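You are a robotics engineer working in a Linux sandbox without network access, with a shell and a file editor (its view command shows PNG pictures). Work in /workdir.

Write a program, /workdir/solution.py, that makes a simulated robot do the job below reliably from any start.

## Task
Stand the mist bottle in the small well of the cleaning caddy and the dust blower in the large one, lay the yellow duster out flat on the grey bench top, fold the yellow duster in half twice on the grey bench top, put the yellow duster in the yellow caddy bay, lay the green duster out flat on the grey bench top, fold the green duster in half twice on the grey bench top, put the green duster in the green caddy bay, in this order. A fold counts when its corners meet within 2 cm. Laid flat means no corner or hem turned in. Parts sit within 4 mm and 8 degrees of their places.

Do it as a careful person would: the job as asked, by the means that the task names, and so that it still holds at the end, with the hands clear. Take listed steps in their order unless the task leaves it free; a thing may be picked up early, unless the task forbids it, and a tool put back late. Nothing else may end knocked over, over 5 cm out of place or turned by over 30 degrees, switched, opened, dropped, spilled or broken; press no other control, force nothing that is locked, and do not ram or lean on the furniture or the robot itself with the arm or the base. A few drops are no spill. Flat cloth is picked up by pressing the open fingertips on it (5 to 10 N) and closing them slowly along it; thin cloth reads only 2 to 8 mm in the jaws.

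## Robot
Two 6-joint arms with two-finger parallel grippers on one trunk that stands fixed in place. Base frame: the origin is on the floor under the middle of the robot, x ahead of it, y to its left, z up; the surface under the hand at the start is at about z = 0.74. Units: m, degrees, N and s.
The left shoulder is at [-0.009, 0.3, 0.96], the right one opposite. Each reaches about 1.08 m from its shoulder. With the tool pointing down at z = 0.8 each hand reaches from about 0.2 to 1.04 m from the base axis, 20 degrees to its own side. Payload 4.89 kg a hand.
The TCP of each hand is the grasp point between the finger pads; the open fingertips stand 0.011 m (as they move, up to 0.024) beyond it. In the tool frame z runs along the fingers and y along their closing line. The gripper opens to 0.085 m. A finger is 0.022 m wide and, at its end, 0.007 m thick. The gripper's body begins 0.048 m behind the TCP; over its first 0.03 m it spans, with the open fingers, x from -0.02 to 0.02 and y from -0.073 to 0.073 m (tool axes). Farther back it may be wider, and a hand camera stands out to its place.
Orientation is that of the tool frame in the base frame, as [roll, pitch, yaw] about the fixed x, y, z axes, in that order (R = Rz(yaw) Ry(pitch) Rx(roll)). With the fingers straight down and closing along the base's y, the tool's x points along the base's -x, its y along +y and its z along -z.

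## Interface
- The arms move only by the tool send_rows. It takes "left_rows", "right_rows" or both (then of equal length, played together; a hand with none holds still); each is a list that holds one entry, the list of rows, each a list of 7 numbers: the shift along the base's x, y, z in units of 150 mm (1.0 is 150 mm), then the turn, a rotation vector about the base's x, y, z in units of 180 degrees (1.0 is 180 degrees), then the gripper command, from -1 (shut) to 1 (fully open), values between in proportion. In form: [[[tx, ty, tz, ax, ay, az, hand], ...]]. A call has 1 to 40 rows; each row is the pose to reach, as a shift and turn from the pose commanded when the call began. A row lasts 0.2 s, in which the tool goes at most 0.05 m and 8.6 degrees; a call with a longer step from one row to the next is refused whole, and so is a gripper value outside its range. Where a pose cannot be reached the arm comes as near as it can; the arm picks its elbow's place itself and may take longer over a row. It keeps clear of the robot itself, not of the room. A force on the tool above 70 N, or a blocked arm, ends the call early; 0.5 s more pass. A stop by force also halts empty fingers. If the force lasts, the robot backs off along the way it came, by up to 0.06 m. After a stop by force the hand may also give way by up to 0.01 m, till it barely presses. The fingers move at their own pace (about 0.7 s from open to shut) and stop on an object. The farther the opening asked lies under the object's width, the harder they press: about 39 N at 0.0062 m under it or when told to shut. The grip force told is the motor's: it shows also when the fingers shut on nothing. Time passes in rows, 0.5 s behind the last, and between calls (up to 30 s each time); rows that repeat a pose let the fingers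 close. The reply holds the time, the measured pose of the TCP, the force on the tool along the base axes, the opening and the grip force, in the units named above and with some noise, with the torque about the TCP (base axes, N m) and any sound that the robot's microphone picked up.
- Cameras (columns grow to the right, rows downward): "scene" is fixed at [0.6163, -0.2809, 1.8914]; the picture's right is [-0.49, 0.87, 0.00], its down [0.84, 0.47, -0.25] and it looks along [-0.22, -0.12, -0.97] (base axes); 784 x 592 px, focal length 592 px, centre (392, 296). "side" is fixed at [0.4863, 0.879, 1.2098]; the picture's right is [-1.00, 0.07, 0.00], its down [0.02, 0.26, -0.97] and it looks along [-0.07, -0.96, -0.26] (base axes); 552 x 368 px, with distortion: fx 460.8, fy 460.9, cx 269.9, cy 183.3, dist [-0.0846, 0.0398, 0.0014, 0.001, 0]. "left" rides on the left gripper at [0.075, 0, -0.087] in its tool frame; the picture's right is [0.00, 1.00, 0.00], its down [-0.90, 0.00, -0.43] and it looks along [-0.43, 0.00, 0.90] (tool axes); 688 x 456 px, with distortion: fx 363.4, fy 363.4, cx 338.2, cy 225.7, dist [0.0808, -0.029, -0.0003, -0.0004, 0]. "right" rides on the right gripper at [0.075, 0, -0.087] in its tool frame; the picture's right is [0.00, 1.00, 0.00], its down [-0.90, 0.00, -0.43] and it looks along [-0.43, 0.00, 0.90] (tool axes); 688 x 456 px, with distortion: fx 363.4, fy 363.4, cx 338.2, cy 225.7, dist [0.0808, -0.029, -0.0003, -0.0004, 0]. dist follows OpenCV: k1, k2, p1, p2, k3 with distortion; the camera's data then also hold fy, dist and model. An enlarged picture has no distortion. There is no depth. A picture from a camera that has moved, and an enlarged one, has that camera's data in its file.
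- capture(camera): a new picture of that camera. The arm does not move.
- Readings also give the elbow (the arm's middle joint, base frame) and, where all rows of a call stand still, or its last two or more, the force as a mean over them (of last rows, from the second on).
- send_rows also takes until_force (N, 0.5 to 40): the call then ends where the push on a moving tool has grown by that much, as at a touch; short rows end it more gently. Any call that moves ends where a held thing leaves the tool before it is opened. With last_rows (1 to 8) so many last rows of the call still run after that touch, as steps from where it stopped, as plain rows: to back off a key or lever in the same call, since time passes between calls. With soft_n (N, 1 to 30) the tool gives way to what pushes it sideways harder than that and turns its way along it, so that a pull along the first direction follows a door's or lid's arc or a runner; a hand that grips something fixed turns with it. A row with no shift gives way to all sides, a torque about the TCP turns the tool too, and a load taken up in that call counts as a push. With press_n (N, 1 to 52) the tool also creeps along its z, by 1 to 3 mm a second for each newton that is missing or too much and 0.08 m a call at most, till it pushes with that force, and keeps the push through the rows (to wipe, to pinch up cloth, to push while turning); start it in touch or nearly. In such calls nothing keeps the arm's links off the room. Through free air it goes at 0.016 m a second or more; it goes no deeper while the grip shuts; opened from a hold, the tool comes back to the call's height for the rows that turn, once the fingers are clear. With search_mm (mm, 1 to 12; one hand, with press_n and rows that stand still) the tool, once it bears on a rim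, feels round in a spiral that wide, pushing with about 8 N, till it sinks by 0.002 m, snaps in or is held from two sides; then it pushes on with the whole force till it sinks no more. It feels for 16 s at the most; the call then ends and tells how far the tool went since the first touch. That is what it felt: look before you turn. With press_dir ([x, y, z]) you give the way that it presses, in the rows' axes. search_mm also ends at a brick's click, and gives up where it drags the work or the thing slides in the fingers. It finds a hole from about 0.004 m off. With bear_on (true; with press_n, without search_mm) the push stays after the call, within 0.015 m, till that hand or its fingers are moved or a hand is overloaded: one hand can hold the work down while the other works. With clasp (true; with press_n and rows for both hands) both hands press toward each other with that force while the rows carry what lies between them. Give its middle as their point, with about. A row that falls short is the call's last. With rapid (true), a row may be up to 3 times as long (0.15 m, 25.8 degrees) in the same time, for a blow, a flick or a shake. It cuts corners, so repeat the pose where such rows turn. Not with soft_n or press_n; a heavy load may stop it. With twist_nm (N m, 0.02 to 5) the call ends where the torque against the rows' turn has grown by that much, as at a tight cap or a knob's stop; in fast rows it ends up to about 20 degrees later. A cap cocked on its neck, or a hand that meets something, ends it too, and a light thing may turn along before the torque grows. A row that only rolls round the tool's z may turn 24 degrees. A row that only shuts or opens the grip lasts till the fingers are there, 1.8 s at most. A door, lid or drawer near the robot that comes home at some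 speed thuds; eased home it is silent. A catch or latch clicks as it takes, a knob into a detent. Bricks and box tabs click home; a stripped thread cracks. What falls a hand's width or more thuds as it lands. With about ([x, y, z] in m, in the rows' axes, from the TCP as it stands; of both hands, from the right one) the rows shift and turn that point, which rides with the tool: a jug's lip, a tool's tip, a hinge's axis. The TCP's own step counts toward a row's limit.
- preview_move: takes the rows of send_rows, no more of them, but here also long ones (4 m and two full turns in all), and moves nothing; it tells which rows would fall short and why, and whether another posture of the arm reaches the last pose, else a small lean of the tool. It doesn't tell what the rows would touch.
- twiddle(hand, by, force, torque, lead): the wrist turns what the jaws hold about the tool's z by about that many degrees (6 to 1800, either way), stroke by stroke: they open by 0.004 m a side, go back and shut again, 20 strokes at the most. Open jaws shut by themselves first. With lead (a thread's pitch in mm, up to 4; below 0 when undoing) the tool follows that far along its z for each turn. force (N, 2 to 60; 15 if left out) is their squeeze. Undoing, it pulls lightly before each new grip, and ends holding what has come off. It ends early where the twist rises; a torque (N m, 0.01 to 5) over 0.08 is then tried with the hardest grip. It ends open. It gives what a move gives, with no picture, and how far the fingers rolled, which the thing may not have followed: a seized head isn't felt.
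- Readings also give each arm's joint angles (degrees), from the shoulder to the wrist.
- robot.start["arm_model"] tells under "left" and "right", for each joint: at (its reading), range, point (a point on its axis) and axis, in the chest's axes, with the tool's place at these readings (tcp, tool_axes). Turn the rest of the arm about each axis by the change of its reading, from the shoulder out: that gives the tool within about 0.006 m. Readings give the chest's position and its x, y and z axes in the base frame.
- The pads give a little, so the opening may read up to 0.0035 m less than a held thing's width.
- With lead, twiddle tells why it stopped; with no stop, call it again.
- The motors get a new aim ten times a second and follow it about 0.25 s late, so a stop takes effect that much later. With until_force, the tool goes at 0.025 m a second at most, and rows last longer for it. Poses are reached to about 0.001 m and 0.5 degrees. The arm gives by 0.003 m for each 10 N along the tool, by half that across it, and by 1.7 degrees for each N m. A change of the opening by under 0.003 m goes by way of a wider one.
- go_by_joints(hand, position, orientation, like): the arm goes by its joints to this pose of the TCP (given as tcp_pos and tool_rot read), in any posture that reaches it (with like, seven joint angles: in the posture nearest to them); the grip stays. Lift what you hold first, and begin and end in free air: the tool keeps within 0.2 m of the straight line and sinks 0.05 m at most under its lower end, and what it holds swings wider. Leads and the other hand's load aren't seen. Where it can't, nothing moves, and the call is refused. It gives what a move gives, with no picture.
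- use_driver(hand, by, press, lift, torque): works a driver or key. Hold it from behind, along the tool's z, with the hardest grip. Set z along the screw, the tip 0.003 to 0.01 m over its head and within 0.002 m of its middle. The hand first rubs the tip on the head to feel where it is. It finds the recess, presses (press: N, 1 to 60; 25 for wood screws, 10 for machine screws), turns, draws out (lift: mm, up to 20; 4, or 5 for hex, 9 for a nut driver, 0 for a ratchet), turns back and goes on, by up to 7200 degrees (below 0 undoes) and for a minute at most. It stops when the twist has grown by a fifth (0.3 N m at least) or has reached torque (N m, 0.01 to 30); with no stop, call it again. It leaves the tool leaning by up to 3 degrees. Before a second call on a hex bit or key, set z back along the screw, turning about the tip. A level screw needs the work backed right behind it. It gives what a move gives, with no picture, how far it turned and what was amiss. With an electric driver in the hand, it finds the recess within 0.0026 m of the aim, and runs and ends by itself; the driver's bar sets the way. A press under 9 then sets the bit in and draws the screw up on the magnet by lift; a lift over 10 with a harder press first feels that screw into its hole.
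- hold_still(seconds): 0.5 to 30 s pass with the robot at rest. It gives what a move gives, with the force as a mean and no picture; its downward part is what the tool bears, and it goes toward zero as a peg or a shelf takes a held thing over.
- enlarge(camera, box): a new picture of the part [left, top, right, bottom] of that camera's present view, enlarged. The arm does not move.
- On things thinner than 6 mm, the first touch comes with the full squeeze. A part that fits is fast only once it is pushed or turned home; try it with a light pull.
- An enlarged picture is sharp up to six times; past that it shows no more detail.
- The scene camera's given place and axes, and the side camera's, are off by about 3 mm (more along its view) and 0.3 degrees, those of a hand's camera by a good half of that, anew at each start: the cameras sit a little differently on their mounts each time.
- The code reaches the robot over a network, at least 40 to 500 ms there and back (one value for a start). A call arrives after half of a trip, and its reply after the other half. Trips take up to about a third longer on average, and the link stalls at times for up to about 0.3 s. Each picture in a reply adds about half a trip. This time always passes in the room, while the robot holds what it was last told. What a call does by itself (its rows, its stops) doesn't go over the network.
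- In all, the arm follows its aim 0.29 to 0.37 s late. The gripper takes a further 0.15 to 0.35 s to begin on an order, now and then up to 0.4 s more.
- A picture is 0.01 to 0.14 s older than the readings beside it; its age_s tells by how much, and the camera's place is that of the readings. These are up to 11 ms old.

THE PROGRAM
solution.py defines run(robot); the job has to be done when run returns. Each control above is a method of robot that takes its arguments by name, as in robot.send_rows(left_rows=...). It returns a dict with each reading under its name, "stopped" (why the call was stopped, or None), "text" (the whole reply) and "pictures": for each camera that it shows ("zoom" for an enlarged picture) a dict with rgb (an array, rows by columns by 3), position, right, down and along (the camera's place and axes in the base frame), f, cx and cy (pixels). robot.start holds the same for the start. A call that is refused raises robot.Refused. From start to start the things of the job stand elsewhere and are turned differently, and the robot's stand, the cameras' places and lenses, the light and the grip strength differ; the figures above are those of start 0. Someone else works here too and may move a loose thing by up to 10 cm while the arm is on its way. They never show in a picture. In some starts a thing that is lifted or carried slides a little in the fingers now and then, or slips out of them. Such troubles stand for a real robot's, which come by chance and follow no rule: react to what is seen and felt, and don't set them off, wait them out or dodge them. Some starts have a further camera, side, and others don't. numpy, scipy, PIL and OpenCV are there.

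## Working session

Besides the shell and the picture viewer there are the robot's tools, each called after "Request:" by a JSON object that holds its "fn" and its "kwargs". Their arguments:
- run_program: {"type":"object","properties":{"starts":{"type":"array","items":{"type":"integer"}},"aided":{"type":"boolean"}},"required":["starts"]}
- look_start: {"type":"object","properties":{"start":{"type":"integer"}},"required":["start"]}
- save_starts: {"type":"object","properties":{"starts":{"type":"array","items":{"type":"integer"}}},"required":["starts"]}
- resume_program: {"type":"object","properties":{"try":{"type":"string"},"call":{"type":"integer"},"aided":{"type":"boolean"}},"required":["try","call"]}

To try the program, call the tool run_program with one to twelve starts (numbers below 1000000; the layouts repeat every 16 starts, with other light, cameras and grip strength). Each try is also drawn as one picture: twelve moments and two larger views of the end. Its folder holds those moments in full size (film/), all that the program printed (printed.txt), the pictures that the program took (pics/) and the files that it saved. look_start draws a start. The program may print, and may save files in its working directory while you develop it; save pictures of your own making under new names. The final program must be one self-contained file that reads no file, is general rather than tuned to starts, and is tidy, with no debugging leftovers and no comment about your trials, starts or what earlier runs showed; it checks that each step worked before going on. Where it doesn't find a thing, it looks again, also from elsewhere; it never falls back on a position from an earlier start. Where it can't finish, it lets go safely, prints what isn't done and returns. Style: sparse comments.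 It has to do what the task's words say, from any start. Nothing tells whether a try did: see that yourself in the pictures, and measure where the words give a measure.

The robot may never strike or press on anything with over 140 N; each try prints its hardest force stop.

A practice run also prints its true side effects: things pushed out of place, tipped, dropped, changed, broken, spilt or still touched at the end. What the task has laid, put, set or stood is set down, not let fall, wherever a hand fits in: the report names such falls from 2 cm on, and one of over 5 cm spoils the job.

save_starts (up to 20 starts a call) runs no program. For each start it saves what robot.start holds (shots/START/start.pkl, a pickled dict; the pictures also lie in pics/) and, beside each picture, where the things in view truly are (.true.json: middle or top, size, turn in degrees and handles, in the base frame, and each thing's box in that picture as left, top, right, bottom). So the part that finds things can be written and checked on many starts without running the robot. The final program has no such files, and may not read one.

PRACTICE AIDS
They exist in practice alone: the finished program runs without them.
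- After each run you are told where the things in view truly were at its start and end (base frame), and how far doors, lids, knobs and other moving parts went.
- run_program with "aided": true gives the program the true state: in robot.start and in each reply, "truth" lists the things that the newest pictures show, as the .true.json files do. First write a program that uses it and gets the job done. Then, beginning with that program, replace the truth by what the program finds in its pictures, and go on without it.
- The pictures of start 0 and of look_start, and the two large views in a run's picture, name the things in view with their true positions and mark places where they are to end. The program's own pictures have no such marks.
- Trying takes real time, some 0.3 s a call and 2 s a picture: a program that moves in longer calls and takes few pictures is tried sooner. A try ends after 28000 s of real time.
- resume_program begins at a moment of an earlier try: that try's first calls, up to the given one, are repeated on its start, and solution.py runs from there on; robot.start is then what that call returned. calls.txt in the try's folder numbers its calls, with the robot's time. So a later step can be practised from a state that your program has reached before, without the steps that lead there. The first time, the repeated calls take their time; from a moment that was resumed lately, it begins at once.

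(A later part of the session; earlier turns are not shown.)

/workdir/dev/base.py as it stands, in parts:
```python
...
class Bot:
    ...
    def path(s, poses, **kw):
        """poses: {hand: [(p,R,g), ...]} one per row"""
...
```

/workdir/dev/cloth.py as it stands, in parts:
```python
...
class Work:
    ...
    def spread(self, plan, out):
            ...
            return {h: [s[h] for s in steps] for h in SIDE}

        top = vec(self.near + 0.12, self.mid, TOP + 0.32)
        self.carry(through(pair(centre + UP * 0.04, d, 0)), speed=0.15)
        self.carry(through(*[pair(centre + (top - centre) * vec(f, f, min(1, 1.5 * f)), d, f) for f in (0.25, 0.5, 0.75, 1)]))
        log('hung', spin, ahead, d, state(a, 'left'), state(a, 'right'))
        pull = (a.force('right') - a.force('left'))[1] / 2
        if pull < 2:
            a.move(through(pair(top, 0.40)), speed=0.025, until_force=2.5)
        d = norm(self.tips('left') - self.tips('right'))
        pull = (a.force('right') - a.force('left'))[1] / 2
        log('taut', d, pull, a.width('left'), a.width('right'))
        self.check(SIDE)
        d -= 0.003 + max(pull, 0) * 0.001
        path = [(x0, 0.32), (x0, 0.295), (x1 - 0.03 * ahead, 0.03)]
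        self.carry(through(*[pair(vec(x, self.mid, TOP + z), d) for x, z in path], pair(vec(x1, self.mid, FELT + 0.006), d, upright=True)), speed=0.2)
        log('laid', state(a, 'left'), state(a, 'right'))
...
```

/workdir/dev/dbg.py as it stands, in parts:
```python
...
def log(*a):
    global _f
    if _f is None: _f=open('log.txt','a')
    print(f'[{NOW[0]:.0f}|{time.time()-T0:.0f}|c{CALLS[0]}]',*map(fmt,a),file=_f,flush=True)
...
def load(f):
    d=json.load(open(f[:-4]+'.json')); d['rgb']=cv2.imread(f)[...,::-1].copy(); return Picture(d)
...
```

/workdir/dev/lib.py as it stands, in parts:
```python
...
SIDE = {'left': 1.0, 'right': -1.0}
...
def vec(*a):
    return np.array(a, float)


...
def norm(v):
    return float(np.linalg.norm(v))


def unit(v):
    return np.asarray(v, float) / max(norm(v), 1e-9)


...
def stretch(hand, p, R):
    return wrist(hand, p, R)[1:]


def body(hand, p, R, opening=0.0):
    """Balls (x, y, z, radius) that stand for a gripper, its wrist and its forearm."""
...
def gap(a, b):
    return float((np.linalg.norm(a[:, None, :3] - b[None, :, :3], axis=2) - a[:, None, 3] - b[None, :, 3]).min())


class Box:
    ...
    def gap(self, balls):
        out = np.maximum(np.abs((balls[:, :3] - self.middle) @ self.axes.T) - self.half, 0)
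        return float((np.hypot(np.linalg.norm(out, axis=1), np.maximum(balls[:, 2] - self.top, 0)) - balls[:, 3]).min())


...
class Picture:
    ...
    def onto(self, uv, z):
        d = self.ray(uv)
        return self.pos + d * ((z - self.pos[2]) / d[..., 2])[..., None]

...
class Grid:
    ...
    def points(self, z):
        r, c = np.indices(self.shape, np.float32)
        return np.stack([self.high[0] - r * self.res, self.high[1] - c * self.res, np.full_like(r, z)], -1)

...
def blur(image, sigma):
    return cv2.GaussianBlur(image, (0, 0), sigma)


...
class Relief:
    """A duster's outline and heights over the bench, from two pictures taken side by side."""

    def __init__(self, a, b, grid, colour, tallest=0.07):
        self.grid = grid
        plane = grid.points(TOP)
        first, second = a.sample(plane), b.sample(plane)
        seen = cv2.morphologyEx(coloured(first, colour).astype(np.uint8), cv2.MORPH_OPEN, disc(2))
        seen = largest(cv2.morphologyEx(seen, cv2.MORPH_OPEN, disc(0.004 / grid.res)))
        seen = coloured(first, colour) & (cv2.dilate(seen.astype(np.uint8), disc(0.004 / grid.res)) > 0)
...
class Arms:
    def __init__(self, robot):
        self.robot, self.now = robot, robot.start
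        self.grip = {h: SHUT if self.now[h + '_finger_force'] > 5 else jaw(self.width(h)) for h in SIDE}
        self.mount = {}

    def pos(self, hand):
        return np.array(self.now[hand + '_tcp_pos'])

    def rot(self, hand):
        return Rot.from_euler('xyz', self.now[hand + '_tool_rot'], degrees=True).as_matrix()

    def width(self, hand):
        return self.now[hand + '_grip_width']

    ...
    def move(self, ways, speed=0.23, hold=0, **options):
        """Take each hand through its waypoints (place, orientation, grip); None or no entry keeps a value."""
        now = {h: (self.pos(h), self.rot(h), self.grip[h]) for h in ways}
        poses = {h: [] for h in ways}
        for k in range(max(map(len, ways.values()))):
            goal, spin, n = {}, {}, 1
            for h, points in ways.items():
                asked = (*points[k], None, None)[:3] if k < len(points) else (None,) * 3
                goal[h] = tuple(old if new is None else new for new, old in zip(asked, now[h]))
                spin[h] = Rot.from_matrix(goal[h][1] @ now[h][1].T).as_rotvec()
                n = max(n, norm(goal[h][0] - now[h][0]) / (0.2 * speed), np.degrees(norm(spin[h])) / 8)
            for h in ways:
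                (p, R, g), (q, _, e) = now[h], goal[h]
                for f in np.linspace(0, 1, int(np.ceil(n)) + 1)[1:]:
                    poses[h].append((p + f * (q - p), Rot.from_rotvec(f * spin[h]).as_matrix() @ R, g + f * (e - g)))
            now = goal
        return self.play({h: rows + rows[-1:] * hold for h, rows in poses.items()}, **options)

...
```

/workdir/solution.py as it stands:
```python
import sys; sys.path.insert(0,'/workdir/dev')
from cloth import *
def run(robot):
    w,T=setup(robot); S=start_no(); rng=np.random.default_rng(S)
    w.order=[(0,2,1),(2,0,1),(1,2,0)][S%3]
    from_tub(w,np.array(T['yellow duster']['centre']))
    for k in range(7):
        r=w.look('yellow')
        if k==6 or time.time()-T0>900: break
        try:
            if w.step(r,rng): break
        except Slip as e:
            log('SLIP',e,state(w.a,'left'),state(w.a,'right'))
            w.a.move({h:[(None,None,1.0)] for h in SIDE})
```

Request:
{"fn": "run_program", "kwargs": {"starts": [0,1,2,4,5,6,7,8,9,10,11,14], "aided": true}}

```text
start 0: the program crashed; ended at 0 s after 0 calls; force stops 0; side effects: none; picture: runs/012_start0/film.png
truly, at the start (base frame, m): mist bottle middle [0.444, -0.123, 0.8], turned -54.0 degrees; dust blower middle [0.593, -0.365, 0.799], turned -172.0 degrees; yellow duster middle [0.555, -0.772, 0.765]; grey bench top top [0.648, -0.227, 0.74], turned -90.0 degrees; yellow caddy bay top [0.585, -0.192, 0.744], turned -90.0 degrees; green duster middle [0.712, -0.797, 0.762]; green caddy bay top [0.392, -0.192, 0.744], turned -90.0 degrees; cleaning caddy middle [0.488, -0.155, 0.753], turned -90.0 degrees; cloth tub middle [0.644, -0.78, 0.765], turned -99.0 degrees; teal t-shirt middle [0.607, 0.325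, 0.774]; wash basket middle [0.51, 0.332, 0.775], turned -90.0 degrees
truly, at the end (base frame, m): mist bottle middle [0.444, -0.123, 0.8], turned -54.0 degrees; dust blower middle [0.593, -0.365, 0.799], turned -172.0 degrees; yellow duster middle [0.555, -0.772, 0.765]; grey bench top top [0.648, -0.227, 0.74], turned -90.0 degrees; yellow caddy bay top [0.585, -0.192, 0.744], turned -90.0 degrees; green duster middle [0.712, -0.797, 0.762]; green caddy bay top [0.392, -0.192, 0.744], turned -90.0 degrees; cleaning caddy middle [0.488, -0.155, 0.753], turned -90.0 degrees; cloth tub middle [0.644, -0.78, 0.765], turned -99.0 degrees; teal t-shirt middle [0.607, 0.325, 0.774]; wash basket middle [0.51, 0.332, 0.775], turned -90.0 degrees
Traceback (most recent call last):
  File "solution.py", line 6, in run
    from_tub(w,np.array(T['yellow duster']['centre']))
    ~~~~~~~~^^^^^^^^^^^^^^^^^^^^^^^^^^^^^^^^^^^^^^^^^^
  File "/workdir/dev/cloth.py", line 361, in from_tub
    a.move({'left': w.park('left'), 'right': [w.rise('right', 0.95), (at(m, 0.92), R, jaw(0.07)), (at(m, 0.775),)]})
    ~~~~~~^^^^^^^^^^^^^^^^^^^^^^^^^^^^^^^^^^^^^^^^^^^^^^^^^^^^^^^^^^^^^^^^^^^^^^^^^^^^^^^^^^^^^^^^^^^^^^^^^^^^^^^^^^
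  File "/workdir/dev/lib.py", line 346, in move
    (p, R, g), (q, _, e) = now[h], goal[h]
               ^^^^^^^^^
ValueError: not enough values to unpack (expected 3, got 2)

start 1: the program crashed; ended at 0 s after 0 calls; force stops 0; side effects: none; picture: runs/012_start1/film.png
truly, at the start (base frame, m): mist bottle middle [0.609, 0.066, 0.796], turned -149.0 degrees; dust blower middle [0.565, -0.307, 0.799], turned -22.0 degrees; yellow duster middle [0.36, -0.687, 0.765]; grey bench top top [0.598, -0.177, 0.74], turned -90.0 degrees; yellow caddy bay top [0.535, -0.142, 0.744], turned -90.0 degrees; green duster middle [0.517, -0.659, 0.762]; green caddy bay top [0.342, -0.142, 0.744], turned -90.0 degrees; cleaning caddy middle [0.438, -0.105, 0.753], turned -90.0 degrees; cloth tub middle [0.446, -0.666, 0.765], turned -80.0 degrees
truly, at the end (base frame, m): mist bottle middle [0.609, 0.066, 0.796], turned -149.0 degrees; dust blower middle [0.565, -0.307, 0.799], turned -22.0 degrees; yellow duster middle [0.36, -0.687, 0.765]; grey bench top top [0.598, -0.177, 0.74], turned -90.0 degrees; yellow caddy bay top [0.535, -0.142, 0.744], turned -90.0 degrees; green duster middle [0.517, -0.659, 0.762]; green caddy bay top [0.342, -0.142, 0.744], turned -90.0 degrees; cleaning caddy middle [0.438, -0.105, 0.753], turned -90.0 degrees; cloth tub middle [0.446, -0.666, 0.765], turned -80.0 degrees
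Traceback (most recent call last):
  File "solution.py", line 6, in run
    from_tub(w,np.array(T['yellow duster']['centre']))
    ~~~~~~~~^^^^^^^^^^^^^^^^^^^^^^^^^^^^^^^^^^^^^^^^^^
  File "/workdir/dev/cloth.py", line 361, in from_tub
    a.move({'left': w.park('left'), 'right': [w.rise('right', 0.95), (at(m, 0.92), R, jaw(0.07)), (at(m, 0.775),)]})
    ~~~~~~^^^^^^^^^^^^^^^^^^^^^^^^^^^^^^^^^^^^^^^^^^^^^^^^^^^^^^^^^^^^^^^^^^^^^^^^^^^^^^^^^^^^^^^^^^^^^^^^^^^^^^^^^^
  File "/workdir/dev/lib.py", line 346, in move
    (p, R, g), (q, _, e) = now[h], goal[h]
               ^^^^^^^^^
ValueError: not enough values to unpack (expected 3, got 2)

start 2: the program crashed; ended at 0 s after 0 calls; force stops 0; side effects: none; picture: runs/012_start2/film.png
truly, at the start (base frame, m): mist bottle middle [0.577, -0.19, 0.8], turned 116.0 degrees; dust blower middle [0.449, 0.076, 0.799], turned 167.0 degrees; yellow duster middle [0.668, -0.475, 0.765]; grey bench top top [0.598, -0.177, 0.74], turned -90.0 degrees; yellow caddy bay top [0.535, -0.142, 0.744], turned -90.0 degrees; green duster middle [0.513, -0.439, 0.762]; green caddy bay top [0.342, -0.142, 0.744], turned -90.0 degrees; cleaning caddy middle [0.438, -0.105, 0.753], turned -90.0 degrees; cloth tub middle [0.58, -0.46, 0.765], turned 77.0 degrees
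truly, at the end (base frame, m): mist bottle middle [0.577, -0.19, 0.8], turned 116.0 degrees; dust blower middle [0.449, 0.076, 0.799], turned 167.0 degrees; yellow duster middle [0.668, -0.475, 0.765]; grey bench top top [0.598, -0.177, 0.74], turned -90.0 degrees; yellow caddy bay top [0.535, -0.142, 0.744], turned -90.0 degrees; green duster middle [0.513, -0.439, 0.762]; green caddy bay top [0.342, -0.142, 0.744], turned -90.0 degrees; cleaning caddy middle [0.438, -0.105, 0.753], turned -90.0 degrees; cloth tub middle [0.58, -0.46, 0.765], turned 77.0 degrees
Traceback (most recent call last):
  File "solution.py", line 6, in run
    from_tub(w,np.array(T['yellow duster']['centre']))
    ~~~~~~~~^^^^^^^^^^^^^^^^^^^^^^^^^^^^^^^^^^^^^^^^^^
  File "/workdir/dev/cloth.py", line 361, in from_tub
    a.move({'left': w.park('left'), 'right': [w.rise('right', 0.95), (at(m, 0.92), R, jaw(0.07)), (at(m, 0.775),)]})
    ~~~~~~^^^^^^^^^^^^^^^^^^^^^^^^^^^^^^^^^^^^^^^^^^^^^^^^^^^^^^^^^^^^^^^^^^^^^^^^^^^^^^^^^^^^^^^^^^^^^^^^^^^^^^^^^^
  File "/workdir/dev/lib.py", line 346, in move
    (p, R, g), (q, _, e) = now[h], goal[h]
               ^^^^^^^^^
ValueError: not enough values to unpack (expected 3, got 2)

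start 4: the program crashed; ended at 0 s after 0 calls; force stops 0; side effects: none; picture: runs/012_start4/film.png
truly, at the start (base frame, m): mist bottle middle [0.456, -0.312, 0.796], turned -171.0 degrees; dust blower middle [0.534, -0.043, 0.811], turned 86.0 degrees; yellow duster middle [0.534, -0.71, 0.765]; grey bench top top [0.648, -0.227, 0.74], turned -90.0 degrees; yellow caddy bay top [0.585, -0.192, 0.744], turned -90.0 degrees; green duster middle [0.689, -0.746, 0.762]; green caddy bay top [0.392, -0.192, 0.744], turned -90.0 degrees; cleaning caddy middle [0.488, -0.155, 0.753], turned -90.0 degrees; cloth tub middle [0.622, -0.724, 0.765], turned -103.0 degrees; teal t-shirt middle [0.607, 0.325, 0.774]
truly, at the end (base frame, m): mist bottle middle [0.456, -0.312, 0.796], turned -171.0 degrees; dust blower middle [0.534, -0.043, 0.811], turned 86.0 degrees; yellow duster middle [0.534, -0.71, 0.765]; grey bench top top [0.648, -0.227, 0.74], turned -90.0 degrees; yellow caddy bay top [0.585, -0.192, 0.744], turned -90.0 degrees; green duster middle [0.689, -0.746, 0.762]; green caddy bay top [0.392, -0.192, 0.744], turned -90.0 degrees; cleaning caddy middle [0.488, -0.155, 0.753], turned -90.0 degrees; cloth tub middle [0.622, -0.724, 0.765], turned -103.0 degrees; teal t-shirt middle [0.607, 0.325, 0.774]
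Traceback (most recent call last):
  File "solution.py", line 6, in run
    from_tub(w,np.array(T['yellow duster']['centre']))
    ~~~~~~~~^^^^^^^^^^^^^^^^^^^^^^^^^^^^^^^^^^^^^^^^^^
  File "/workdir/dev/cloth.py", line 361, in from_tub
    a.move({'left': w.park('left'), 'right': [w.rise('right', 0.95), (at(m, 0.92), R, jaw(0.07)), (at(m, 0.775),)]})
    ~~~~~~^^^^^^^^^^^^^^^^^^^^^^^^^^^^^^^^^^^^^^^^^^^^^^^^^^^^^^^^^^^^^^^^^^^^^^^^^^^^^^^^^^^^^^^^^^^^^^^^^^^^^^^^^^
  File "/workdir/dev/lib.py", line 346, in move
    (p, R, g), (q, _, e) = now[h], goal[h]
               ^^^^^^^^^
ValueError: not enough values to unpack (expected 3, got 2)

start 5: the program crashed; ended at 0 s after 0 calls; force stops 0; side effects: none; picture: runs/012_start5/film.png
truly, at the start (base frame, m): mist bottle middle [0.558, -0.309, 0.796], turned 147.0 degrees; dust blower middle [0.719, -0.031, 0.799], turned 134.0 degrees; yellow duster middle [0.538, -0.776, 0.765]; grey bench top top [0.648, -0.227, 0.74], turned -90.0 degrees; yellow caddy bay top [0.585, -0.192, 0.744], turned -90.0 degrees; green duster middle [0.695, -0.802, 0.762]; green caddy bay top [0.392, -0.192, 0.744], turned -90.0 degrees; teal t-shirt middle [0.413, 0.34, 0.774]; wash basket middle [0.51, 0.332, 0.775], turned -90.0 degrees; teal t-shirt middle [0.607, 0.325, 0.774]; cleaning caddy middle [0.488, -0.155, 0.753], turned -90.0 degrees; cloth tub middle [0.626, -0.785, 0.765], turned -100.0 degrees
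truly, at the end (base frame, m): mist bottle middle [0.558, -0.309, 0.796], turned 147.0 degrees; dust blower middle [0.719, -0.031, 0.799], turned 134.0 degrees; yellow duster middle [0.538, -0.776, 0.765]; grey bench top top [0.648, -0.227, 0.74], turned -90.0 degrees; yellow caddy bay top [0.585, -0.192, 0.744], turned -90.0 degrees; green duster middle [0.695, -0.802, 0.762]; green caddy bay top [0.392, -0.192, 0.744], turned -90.0 degrees; teal t-shirt middle [0.413, 0.34, 0.774]; wash basket middle [0.51, 0.332, 0.775], turned -90.0 degrees; teal t-shirt middle [0.607, 0.325, 0.774]; cleaning caddy middle [0.488, -0.155, 0.753], turned -90.0 degrees; cloth tub middle [0.626, -0.785, 0.765], turned -100.0 degrees
Traceback (most recent call last):
  File "solution.py", line 6, in run
    from_tub(w,np.array(T['yellow duster']['centre']))
    ~~~~~~~~^^^^^^^^^^^^^^^^^^^^^^^^^^^^^^^^^^^^^^^^^^
  File "/workdir/dev/cloth.py", line 361, in from_tub
    a.move({'left': w.park('left'), 'right': [w.rise('right', 0.95), (at(m, 0.92), R, jaw(0.07)), (at(m, 0.775),)]})
    ~~~~~~^^^^^^^^^^^^^^^^^^^^^^^^^^^^^^^^^^^^^^^^^^^^^^^^^^^^^^^^^^^^^^^^^^^^^^^^^^^^^^^^^^^^^^^^^^^^^^^^^^^^^^^^^^
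  File "/workdir/dev/lib.py", line 346, in move
    (p, R, g), (q, _, e) = now[h], goal[h]
               ^^^^^^^^^
ValueError: not enough values to unpack (expected 3, got 2)

start 6: the program crashed; ended at 0 s after 0 calls; force stops 0; side effects: none; picture: runs/012_start6/film.png
truly, at the start (base frame, m): mist bottle middle [0.475, -0.026, 0.8], turned -90.0 degrees; dust blower middle [0.513, 0.097, 0.811], turned -49.0 degrees; yellow duster middle [0.459, -0.617, 0.765]; grey bench top top [0.598, -0.077, 0.74], turned -90.0 degrees; yellow caddy bay top [0.535, -0.042, 0.744], turned -90.0 degrees; green duster middle [0.617, -0.629, 0.762]; green caddy bay top [0.342, -0.042, 0.744], turned -90.0 degrees; cleaning caddy middle [0.438, -0.005, 0.753], turned -90.0 degrees; cloth tub middle [0.547, -0.618, 0.765], turned -94.0 degrees
truly, at the end (base frame, m): mist bottle middle [0.475, -0.026, 0.8], turned -90.0 degrees; dust blower middle [0.513, 0.097, 0.811], turned -49.0 degrees; yellow duster middle [0.459, -0.617, 0.765]; grey bench top top [0.598, -0.077, 0.74], turned -90.0 degrees; yellow caddy bay top [0.535, -0.042, 0.744], turned -90.0 degrees; green duster middle [0.617, -0.629, 0.762]; green caddy bay top [0.342, -0.042, 0.744], turned -90.0 degrees; cleaning caddy middle [0.438, -0.005, 0.753], turned -90.0 degrees; cloth tub middle [0.547, -0.618, 0.765], turned -94.0 degrees
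Traceback (most recent call last):
  File "solution.py", line 6, in run
    from_tub(w,np.array(T['yellow duster']['centre']))
    ~~~~~~~~^^^^^^^^^^^^^^^^^^^^^^^^^^^^^^^^^^^^^^^^^^
  File "/workdir/dev/cloth.py", line 361, in from_tub
    a.move({'left': w.park('left'), 'right': [w.rise('right', 0.95), (at(m, 0.92), R, jaw(0.07)), (at(m, 0.775),)]})
    ~~~~~~^^^^^^^^^^^^^^^^^^^^^^^^^^^^^^^^^^^^^^^^^^^^^^^^^^^^^^^^^^^^^^^^^^^^^^^^^^^^^^^^^^^^^^^^^^^^^^^^^^^^^^^^^^
  File "/workdir/dev/lib.py", line 346, in move
    (p, R, g), (q, _, e) = now[h], goal[h]
               ^^^^^^^^^
ValueError: not enough values to unpack (expected 3, got 2)

start 7: the program crashed; ended at 0 s after 0 calls; force stops 0; side effects: none; picture: runs/012_start7/film.png
truly, at the start (base frame, m): mist bottle middle [0.449, -0.263, 0.8], turned -133.0 degrees; dust blower middle [0.639, -0.169, 0.803], turned -139.0 degrees; yellow duster middle [0.427, -0.679, 0.765]; grey bench top top [0.648, -0.227, 0.74], turned -90.0 degrees; yellow caddy bay top [0.585, -0.192, 0.744], turned -90.0 degrees; green duster middle [0.58, -0.724, 0.762]; green caddy bay top [0.392, -0.192, 0.744], turned -90.0 degrees; cloth tub middle [0.514, -0.698, 0.765], turned -107.0 degrees; cleaning caddy middle [0.488, -0.155, 0.753], turned -90.0 degrees
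truly, at the end (base frame, m): mist bottle middle [0.449, -0.263, 0.8], turned -133.0 degrees; dust blower middle [0.639, -0.169, 0.803], turned -139.0 degrees; yellow duster middle [0.427, -0.679, 0.765]; grey bench top top [0.648, -0.227, 0.74], turned -90.0 degrees; yellow caddy bay top [0.585, -0.192, 0.744], turned -90.0 degrees; green duster middle [0.58, -0.724, 0.762]; green caddy bay top [0.392, -0.192, 0.744], turned -90.0 degrees; cloth tub middle [0.514, -0.698, 0.765], turned -107.0 degrees; cleaning caddy middle [0.488, -0.155, 0.753], turned -90.0 degrees
Traceback (most recent call last):
  File "solution.py", line 6, in run
    from_tub(w,np.array(T['yellow duster']['centre']))
    ~~~~~~~~^^^^^^^^^^^^^^^^^^^^^^^^^^^^^^^^^^^^^^^^^^
  File "/workdir/dev/cloth.py", line 361, in from_tub
    a.move({'left': w.park('left'), 'right': [w.rise('right', 0.95), (at(m, 0.92), R, jaw(0.07)), (at(m, 0.775),)]})
    ~~~~~~^^^^^^^^^^^^^^^^^^^^^^^^^^^^^^^^^^^^^^^^^^^^^^^^^^^^^^^^^^^^^^^^^^^^^^^^^^^^^^^^^^^^^^^^^^^^^^^^^^^^^^^^^^
  File "/workdir/dev/lib.py", line 346, in move
    (p, R, g), (q, _, e) = now[h], goal[h]
               ^^^^^^^^^
ValueError: not enough values to unpack (expected 3, got 2)

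start 8: the program crashed; ended at 0 s after 0 calls; force stops 0; side effects: none; picture: runs/012_start8/film.png
truly, at the start (base frame, m): mist bottle middle [0.517, -0.134, 0.8], turned 155.0 degrees; dust blower middle [0.668, -0.021, 0.799], turned 45.0 degrees; yellow duster middle [0.399, -0.525, 0.765]; grey bench top top [0.598, -0.177, 0.74], turned -90.0 degrees; yellow caddy bay top [0.535, -0.142, 0.744], turned -90.0 degrees; green duster middle [0.555, -0.555, 0.762]; green caddy bay top [0.342, -0.142, 0.744], turned -90.0 degrees; cloth tub middle [0.487, -0.536, 0.765], turned -101.0 degrees; cleaning caddy middle [0.438, -0.105, 0.753], turned -90.0 degrees
truly, at the end (base frame, m): mist bottle middle [0.517, -0.134, 0.8], turned 155.0 degrees; dust blower middle [0.668, -0.021, 0.799], turned 45.0 degrees; yellow duster middle [0.399, -0.525, 0.765]; grey bench top top [0.598, -0.177, 0.74], turned -90.0 degrees; yellow caddy bay top [0.535, -0.142, 0.744], turned -90.0 degrees; green duster middle [0.555, -0.555, 0.762]; green caddy bay top [0.342, -0.142, 0.744], turned -90.0 degrees; cloth tub middle [0.487, -0.536, 0.765], turned -101.0 degrees; cleaning caddy middle [0.438, -0.105, 0.753], turned -90.0 degrees
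Traceback (most recent call last):
  File "solution.py", line 6, in run
    from_tub(w,np.array(T['yellow duster']['centre']))
    ~~~~~~~~^^^^^^^^^^^^^^^^^^^^^^^^^^^^^^^^^^^^^^^^^^
  File "/workdir/dev/cloth.py", line 361, in from_tub
    a.move({'left': w.park('left'), 'right': [w.rise('right', 0.95), (at(m, 0.92), R, jaw(0.07)), (at(m, 0.775),)]})
    ~~~~~~^^^^^^^^^^^^^^^^^^^^^^^^^^^^^^^^^^^^^^^^^^^^^^^^^^^^^^^^^^^^^^^^^^^^^^^^^^^^^^^^^^^^^^^^^^^^^^^^^^^^^^^^^^
  File "/workdir/dev/lib.py", line 346, in move
    (p, R, g), (q, _, e) = now[h], goal[h]
               ^^^^^^^^^
ValueError: not enough values to unpack (expected 3, got 2)

start 9: the program crashed; ended at 0 s after 0 calls; force stops 0; side effects: none; picture: runs/012_start9/film.png
truly, at the start (base frame, m): mist bottle middle [0.433, -0.238, 0.8], turned -162.0 degrees; dust blower middle [0.545, -0.214, 0.803], turned 72.0 degrees; yellow duster middle [0.646, -0.594, 0.765]; grey bench top top [0.648, -0.227, 0.74], turned -90.0 degrees; yellow caddy bay top [0.585, -0.192, 0.744], turned -90.0 degrees; green duster middle [0.489, -0.569, 0.762]; green caddy bay top [0.392, -0.192, 0.744], turned -90.0 degrees; cloth tub middle [0.558, -0.586, 0.765], turned 81.0 degrees; cleaning caddy middle [0.488, -0.155, 0.753], turned -90.0 degrees
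truly, at the end (base frame, m): mist bottle middle [0.433, -0.238, 0.8], turned -162.0 degrees; dust blower middle [0.545, -0.214, 0.803], turned 72.0 degrees; yellow duster middle [0.646, -0.594, 0.765]; grey bench top top [0.648, -0.227, 0.74], turned -90.0 degrees; yellow caddy bay top [0.585, -0.192, 0.744], turned -90.0 degrees; green duster middle [0.489, -0.569, 0.762]; green caddy bay top [0.392, -0.192, 0.744], turned -90.0 degrees; cloth tub middle [0.558, -0.586, 0.765], turned 81.0 degrees; cleaning caddy middle [0.488, -0.155, 0.753], turned -90.0 degrees
Traceback (most recent call last):
  File "solution.py", line 6, in run
    from_tub(w,np.array(T['yellow duster']['centre']))
    ~~~~~~~~^^^^^^^^^^^^^^^^^^^^^^^^^^^^^^^^^^^^^^^^^^
  File "/workdir/dev/cloth.py", line 361, in from_tub
    a.move({'left': w.park('left'), 'right': [w.rise('right', 0.95), (at(m, 0.92), R, jaw(0.07)), (at(m, 0.775),)]})
    ~~~~~~^^^^^^^^^^^^^^^^^^^^^^^^^^^^^^^^^^^^^^^^^^^^^^^^^^^^^^^^^^^^^^^^^^^^^^^^^^^^^^^^^^^^^^^^^^^^^^^^^^^^^^^^^^
  File "/workdir/dev/lib.py", line 346, in move
    (p, R, g), (q, _, e) = now[h], goal[h]
               ^^^^^^^^^
ValueError: not enough values to unpack (expected 3, got 2)

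start 10: the program crashed; ended at 0 s after 0 calls; force stops 0; side effects: none; picture: runs/012_start10/film.png
truly, at the start (base frame, m): mist bottle middle [0.432, -0.196, 0.796], turned -65.0 degrees; dust blower middle [0.66, 0.138, 0.799], turned -106.0 degrees; yellow duster middle [0.366, -0.531, 0.765]; grey bench top top [0.598, -0.077, 0.74], turned -90.0 degrees; yellow caddy bay top [0.535, -0.042, 0.744], turned -90.0 degrees; green duster middle [0.523, -0.553, 0.762]; green caddy bay top [0.342, -0.042, 0.744], turned -90.0 degrees; cloth tub middle [0.454, -0.537, 0.765], turned -98.0 degrees; cleaning caddy middle [0.438, -0.005, 0.753], turned -90.0 degrees
truly, at the end (base frame, m): mist bottle middle [0.432, -0.196, 0.796], turned -65.0 degrees; dust blower middle [0.66, 0.138, 0.799], turned -106.0 degrees; yellow duster middle [0.366, -0.531, 0.765]; grey bench top top [0.598, -0.077, 0.74], turned -90.0 degrees; yellow caddy bay top [0.535, -0.042, 0.744], turned -90.0 degrees; green duster middle [0.523, -0.553, 0.762]; green caddy bay top [0.342, -0.042, 0.744], turned -90.0 degrees; cloth tub middle [0.454, -0.537, 0.765], turned -98.0 degrees; cleaning caddy middle [0.438, -0.005, 0.753], turned -90.0 degrees
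Traceback (most recent call last):
  File "solution.py", line 6, in run
    from_tub(w,np.array(T['yellow duster']['centre']))
    ~~~~~~~~^^^^^^^^^^^^^^^^^^^^^^^^^^^^^^^^^^^^^^^^^^
  File "/workdir/dev/cloth.py", line 361, in from_tub
    a.move({'left': w.park('left'), 'right': [w.rise('right', 0.95), (at(m, 0.92), R, jaw(0.07)), (at(m, 0.775),)]})
    ~~~~~~^^^^^^^^^^^^^^^^^^^^^^^^^^^^^^^^^^^^^^^^^^^^^^^^^^^^^^^^^^^^^^^^^^^^^^^^^^^^^^^^^^^^^^^^^^^^^^^^^^^^^^^^^^
  File "/workdir/dev/lib.py", line 346, in move
    (p, R, g), (q, _, e) = now[h], goal[h]
               ^^^^^^^^^
ValueError: not enough values to unpack (expected 3, got 2)

start 11: the program crashed; ended at 0 s after 0 calls; force stops 0; side effects: none; picture: runs/012_start11/film.png
truly, at the start (base frame, m): mist bottle middle [0.6, 0.062, 0.796], turned 178.0 degrees; dust blower middle [0.528, 0.019, 0.811], turned 148.0 degrees; yellow duster middle [0.342, -0.656, 0.765]; grey bench top top [0.598, -0.177, 0.74], turned -90.0 degrees; yellow caddy bay top [0.535, -0.142, 0.744], turned -90.0 degrees; green duster middle [0.5, -0.671, 0.762]; green caddy bay top [0.342, -0.142, 0.744], turned -90.0 degrees; cloth tub middle [0.431, -0.658, 0.765], turned -95.0 degrees; cleaning caddy middle [0.438, -0.105, 0.753], turned -90.0 degrees
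truly, at the end (base frame, m): mist bottle middle [0.6, 0.062, 0.796], turned 178.0 degrees; dust blower middle [0.528, 0.019, 0.811], turned 148.0 degrees; yellow duster middle [0.342, -0.656, 0.765]; grey bench top top [0.598, -0.177, 0.74], turned -90.0 degrees; yellow caddy bay top [0.535, -0.142, 0.744], turned -90.0 degrees; green duster middle [0.5, -0.671, 0.762]; green caddy bay top [0.342, -0.142, 0.744], turned -90.0 degrees; cloth tub middle [0.431, -0.658, 0.765], turned -95.0 degrees; cleaning caddy middle [0.438, -0.105, 0.753], turned -90.0 degrees
Traceback (most recent call last):
  File "solution.py", line 6, in run
    from_tub(w,np.array(T['yellow duster']['centre']))
    ~~~~~~~~^^^^^^^^^^^^^^^^^^^^^^^^^^^^^^^^^^^^^^^^^^
  File "/workdir/dev/cloth.py", line 361, in from_tub
    a.move({'left': w.park('left'), 'right': [w.rise('right', 0.95), (at(m, 0.92), R, jaw(0.07)), (at(m, 0.775),)]})
    ~~~~~~^^^^^^^^^^^^^^^^^^^^^^^^^^^^^^^^^^^^^^^^^^^^^^^^^^^^^^^^^^^^^^^^^^^^^^^^^^^^^^^^^^^^^^^^^^^^^^^^^^^^^^^^^^
  File "/workdir/dev/lib.py", line 346, in move
    (p, R, g), (q, _, e) = now[h], goal[h]
               ^^^^^^^^^
ValueError: not enough values to unpack (expected 3, got 2)

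start 14: the program crashed; ended at 0 s after 0 calls; force stops 0; side effects: none; picture: runs/012_start14/film.png
truly, at the start (base frame, m): mist bottle middle [0.604, -0.214, 0.8], turned -43.0 degrees; dust blower middle [0.656, -0.367, 0.799], turned -107.0 degrees; yellow duster middle [0.396, -0.7, 0.765]; grey bench top top [0.648, -0.227, 0.74], turned -90.0 degrees; yellow caddy bay top [0.585, -0.192, 0.744], turned -90.0 degrees; green duster middle [0.555, -0.683, 0.762]; green caddy bay top [0.392, -0.192, 0.744], turned -90.0 degrees; cloth tub middle [0.484, -0.685, 0.765], turned -84.0 degrees; cleaning caddy middle [0.488, -0.155, 0.753], turned -90.0 degrees
truly, at the end (base frame, m): mist bottle middle [0.604, -0.214, 0.8], turned -43.0 degrees; dust blower middle [0.656, -0.367, 0.799], turned -107.0 degrees; yellow duster middle [0.396, -0.7, 0.765]; grey bench top top [0.648, -0.227, 0.74], turned -90.0 degrees; yellow caddy bay top [0.585, -0.192, 0.744], turned -90.0 degrees; green duster middle [0.555, -0.683, 0.762]; green caddy bay top [0.392, -0.192, 0.744], turned -90.0 degrees; cloth tub middle [0.484, -0.685, 0.765], turned -84.0 degrees; cleaning caddy middle [0.488, -0.155, 0.753], turned -90.0 degrees
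Traceback (most recent call last):
  File "solution.py", line 6, in run
    from_tub(w,np.array(T['yellow duster']['centre']))
    ~~~~~~~~^^^^^^^^^^^^^^^^^^^^^^^^^^^^^^^^^^^^^^^^^^
  File "/workdir/dev/cloth.py", line 361, in from_tub
    a.move({'left': w.park('left'), 'right': [w.rise('right', 0.95), (at(m, 0.92), R, jaw(0.07)), (at(m, 0.775),)]})
    ~~~~~~^^^^^^^^^^^^^^^^^^^^^^^^^^^^^^^^^^^^^^^^^^^^^^^^^^^^^^^^^^^^^^^^^^^^^^^^^^^^^^^^^^^^^^^^^^^^^^^^^^^^^^^^^^
  File "/workdir/dev/lib.py", line 346, in move
    (p, R, g), (q, _, e) = now[h], goal[h]
               ^^^^^^^^^
ValueError: not enough values to unpack (expected 3, got 2)
```

```bash
cd /workdir; rm -rf runs/012_*; sed -i 's/asked = (\*points\[k\], None, None)\[:3\]/asked = (*points[k], None, None, None)[:3]/' dev/lib.py
python3 - <<'E'
s=open('/workdir/dev/lib.py').read()
s=s.replace("""            for h in ways:
                (p, R, g), (q, _, e) = now[h], goal[h]
""","""            for h in ways if any(k < len(points) and points[k] for points in ways.values()) else ():
                (p, R, g), (q, _, e) = now[h], goal[h]
""")
open('/workdir/dev/lib.py','w').write(s)
s=open('/workdir/dev/dbg.py').read()
s+='''
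def guarded(f):
    def run(robot):
        try: f(robot)
        except Exception:
            import traceback
            log('CRASH',traceback.format_exc())
            if os.environ.get('FAKE'): raise
            print('crash, see log')
    return run
'''
open('/workdir/dev/dbg.py','w').write(s)
E
cat > dev/fake.py <<'E'
"""Kinematic stand-in for smoke tests: python3 dev/fake.py layout"""
import sys,os,pickle,json,glob,runpy,copy
sys.path.insert(0,'/workdir/dev'); os.environ['FAKE']='1'
from lib import *
L=int(sys.argv[1]); d=f'/tmp/fake/000_start{L}'; os.system(f'rm -rf {d}; mkdir -p {d}'); os.chdir(d)
class Refused(Exception): pass
class Fake:
    Refused=Refused
    def __init__(s):
        s.start=pickle.load(open(f'/workdir/shots/{L%16}/start.pkl','rb')); T={}
        for f in glob.glob(f'/workdir/shots/{L%16}/pics/*.true.json'):
            for t in json.load(open(f))['things']: T[t['name']]=t
        s.start['truth']=list(T.values()); s.cx=T['grey bench top']['top'][0]
        s.p={h:np.array(s.start[h+'_tcp_pos']) for h in SIDE}; s.R={h:Rot.from_euler('xyz',s.start[h+'_tool_rot'],degrees=True).as_matrix() for h in SIDE}
        s.w={h:0.085 for h in SIDE}; s.t=0; s.k=0; s.rng=np.random.default_rng(L)
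        s.tex=blur(s.rng.normal(size=(1500,1500)).astype(np.float32),1.2)*0.15+1
    def reply(s,**kw):
        r={'stopped':None,'text':'','time_s':s.t,'pictures':{}}
        for h in SIDE:
            r.update({h+'_tcp_pos':list(s.p[h].round(4)),h+'_tool_rot':list(Rot.from_matrix(s.R[h]).as_euler('xyz',degrees=True).round(1)),h+'_force':[0,0,0],h+'_moment':[0,0,0],h+'_grip_width':max(s.w[h],0.003),h+'_finger_force':40*(s.w[h]<0.003)})
        return {**r,**kw}
    def send_rows(s,left_rows=None,right_rows=None,**kw):
        json.dumps([left_rows,right_rows,kw]); n=set()
        for h,rows in (('left',left_rows),('right',right_rows)):
            if not rows: continue
            rows=np.array(rows[0]); n.add(len(rows)); assert 1<=len(rows)<=40 and np.abs(rows[:,6]).max()<=1
            full=np.vstack([np.zeros(7),rows]); k=3 if kw.get('rapid') else 1
            assert np.linalg.norm(np.diff(full[:,:3],axis=0),axis=1).max()*0.15<=0.0501*k,'step'
            rs=Rot.from_rotvec(full[:,3:6]*np.pi); assert np.degrees((rs[1:]*rs[:-1].inv()).magnitude()).max()<=8.61*k,'turn'
            if kw.get('until_force'): rows=rows[:max(1,len(rows)//6)]
            for r in rows:
                p=s.p[h]+r[:3]*0.15; R=Rot.from_rotvec(r[3:6]*np.pi).as_matrix()@s.R[h]; sp,ro=stretch(h,p,R)
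                if sp>0.82 or abs(ro)>175: print('  far',h,p.round(3),round(sp,3),round(ro)); break
            r=rows[-1]; s.p[h]=s.p[h]+r[:3]*0.15; s.R[h]=Rot.from_rotvec(r[3:6]*np.pi).as_matrix()@s.R[h]; s.w[h]=(r[6]+1)*0.0425
        assert len(n)==1; s.t+=0.7+0.2*len(rows)
        g=gap(*[body(h,s.p[h],s.R[h],s.w[h]) for h in SIDE])
        if g<0: print('  arms close',g,s.p)
        if kw.get('press_n'): s.k+=1
        return s.reply()
    def hold_still(s,seconds): s.t+=seconds; return s.reply()
    def pic(s,c,box=None):
        if c not in SIDE: return s.start['pictures'][c]
        R=s.R[c]; d=dict(position=s.p[c]+R@vec(.075,0,-.087),right=R@vec(0,1,0),down=R@unit(vec(-.9,0,-.43)),along=R@unit(vec(-.43,0,.9)),f=363.4,cx=338.2,cy=225.7,rgb=None)
        if box:
            k=688/(box[2]-box[0]); d.update(f=363.4*k,cx=(338.2-box[0])*k,cy=(225.7-box[1])*k)
        uv=np.stack(np.meshgrid(np.arange(688.),np.arange(456.)),-1); P=Picture(d).onto(uv,0.743)
        rng=np.random.default_rng(L*100+s.k); q=np.array([[-1,-1],[1,-1],[1,1],[-1,1]])*0.15
        q=q*(1-rng.random((4,1))*rng.choice([0,0.1,0.3,0.7]))+vec(s.cx+0.21,-0.02)
        cell=lambda p:(np.asarray(p)[...,:2]+vec(0,1))*750
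        m=np.zeros((1500,1500),np.uint8); cv2.fillPoly(m,[cell(q).astype(np.int32)],1)
        u=cell(P).astype(np.float32); T=cv2.remap(s.tex*m,u[...,0],u[...,1],1)[...,None]
        d['rgb']=np.clip(np.where(T>0.4,T*vec(190,160,40),150),0,255).astype(np.uint8); return d
    def capture(s,camera): return s.reply(pictures={camera:s.pic(camera)})
    def enlarge(s,camera,box): json.dumps(box); return s.reply(pictures={'zoom':s.pic(camera,box)})
f=Fake(); runpy.run_path('/workdir/solution.py')['run'](f); print('ok',L,round(f.t))
E
sed -i 's/^def run(robot):/@guarded\ndef run(robot):/' solution.py; for l in 0 1 2; do python3 dev/fake.py $l; done; grep -h -E "option|trail|stroked|no action" /tmp/fake/*/log.txt | cut -c1-100 | head
```

```text
ok 1 22
ok 2 20
    stopped = self.note(self.robot.send_rows(**rows, **options))['stopped']Traceback (most recent call last):
  File "/workdir/dev/fake.py", line 55, in <module>
    f=Fake(); runpy.run_path('/workdir/solution.py')['run'](f); print('ok',L,round(f.t))
              ~~~~~~~~~~~~~~~~~~~~~~~~~~~~~~~~~~~~~~~~~~~~~^^^
  File "/workdir/dev/dbg.py", line 54, in run
    try: f(robot)
         ~^^^^^^^
  File "/workdir/solution.py", line 12, in run
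    if w.step(r,rng): break
       ~~~~~~^^^^^^^
  File "/workdir/dev/cloth.py", line 308, in step
    return self.iron(o)
           ~~~~~~~~~^^^
  File "/workdir/dev/cloth.py", line 282, in iron
    self.smooth(OTHER[h], middle, jobs[h])
    ~~~~~~~~~~~^^^^^^^^^^^^^^^^^^^^^^^^^^^
  File "/workdir/dev/cloth.py", line 260, in smooth
    a.play({h: [(path[0], R, SHUT)] * 2}, press_n=press, press_dir=[0, 0, -1])
    ~~~~~~^^^^^^^^^^^^^^^^^^^^^^^^^^^^^^^^^^^^^^^^^^^^^^^^^^^^^^^^^^^^^^^^^^^^
  File "/workdir/dev/lib.py", line 329, in play
    stopped = self.note(self.robot.send_rows(**rows, **options))['stopped']
                        ~~~~~~~~~~~~~~~~~~~~^^^^^^^^^^^^^^^^^^^
  File "/workdir/dev/fake.py", line 35, in send_rows
    assert len(n)==1; s.t+=0.7+0.2*len(rows)
                                   ~~~^^^^^^
TypeError: object of type 'NoneType' has no len()
```

```bash
cd /workdir; sed -i 's/s.t+=0.7+0.2\*len(rows)/s.t+=0.7+0.2*n.pop()/' dev/fake.py; for l in 0 3 4 5 6 7 8 9; do python3 dev/fake.py $l; done 2>&1 | cut -c1-150; grep -h -E "option|trail|no action" /tmp/fake/*/log.txt | cut -c1-100 | head; cat dev/fake.py | grep -c x; python3 - <<'E'
import json,glob
for L in range(16):
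    T={}
    for f in glob.glob(f'/workdir/shots/{L}/pics/*.true.json'):
        for t in json.load(open(f))['things']: T[t['name']]=t
    cx,cy,_=T['grey bench top']['top']; print(L,cx,cy,[(round(T[n]['centre'][0]-cx,3),T[n]['centre'][1]) for n in ('mist bottle','dust blower') if n in T])
E
```

```text
ok 0 80
ok 3 51
ok 4 52
ok 5 133
ok 6 132
  arms close -0.000883502037260904 {'left': array([0.95661679, 0.08558496, 0.76595221]), 'right': array([0.76085128, 0.07719772, 0.76319984])}
  arms close -0.0013170072156667503 {'left': array([0.95663718, 0.08557601, 0.80352838]), 'right': array([0.76082231, 0.07719746, 0.80562368])}
ok 7 198
ok 8 105
ok 9 21
[22|1|c11] option hem 0.2875 True
[21|1|c11] option hem 0.3778 True
[79|3|c47] option hem 0.4467 True
[106|4|c60] option hem 0.4554 True
[21|1|c11] option hem 0.4138 True
[49|2|c24] option hem 0.4279 True
[76|4|c37] option hem 0.4421 True
[22|1|c11] option hem 0.4358 True
[52|2|c24] option hem 0.406 True
[138|6|c73] option hem 0.4439 True
19
0 0.648 -0.227 [(-0.204, -0.123), (-0.055, -0.365)]
1 0.598 -0.177 [(0.011, 0.066), (-0.033, -0.307)]
2 0.598 -0.177 [(-0.021, -0.19), (-0.149, 0.076)]
3 0.648 -0.277 [(-0.233, 0.122), (0.048, -0.403)]
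4 0.648 -0.227 [(-0.192, -0.312), (-0.114, -0.043)]
5 0.648 -0.227 [(-0.09, -0.309), (0.071, -0.031)]
6 0.598 -0.077 [(-0.123, -0.026), (-0.085, 0.097)]
7 0.648 -0.227 [(-0.199, -0.263), (-0.009, -0.169)]
8 0.598 -0.177 [(-0.081, -0.134), (0.07, -0.021)]
9 0.648 -0.227 [(-0.215, -0.238), (-0.103, -0.214)]
10 0.598 -0.077 [(-0.166, -0.196), (0.062, 0.138)]
11 0.598 -0.177 [(0.002, 0.062), (-0.07, 0.019)]
12 0.598 -0.077 [(-0.173, 0.108), (-0.089, 0.191)]
13 0.648 -0.277 [(-0.199, -0.049), (0.001, -0.386)]
14 0.648 -0.227 [(-0.044, -0.214), (0.008, -0.367)]
15 0.648 -0.227 [(-0.19, -0.159), (-0.008, 0.056)]
```

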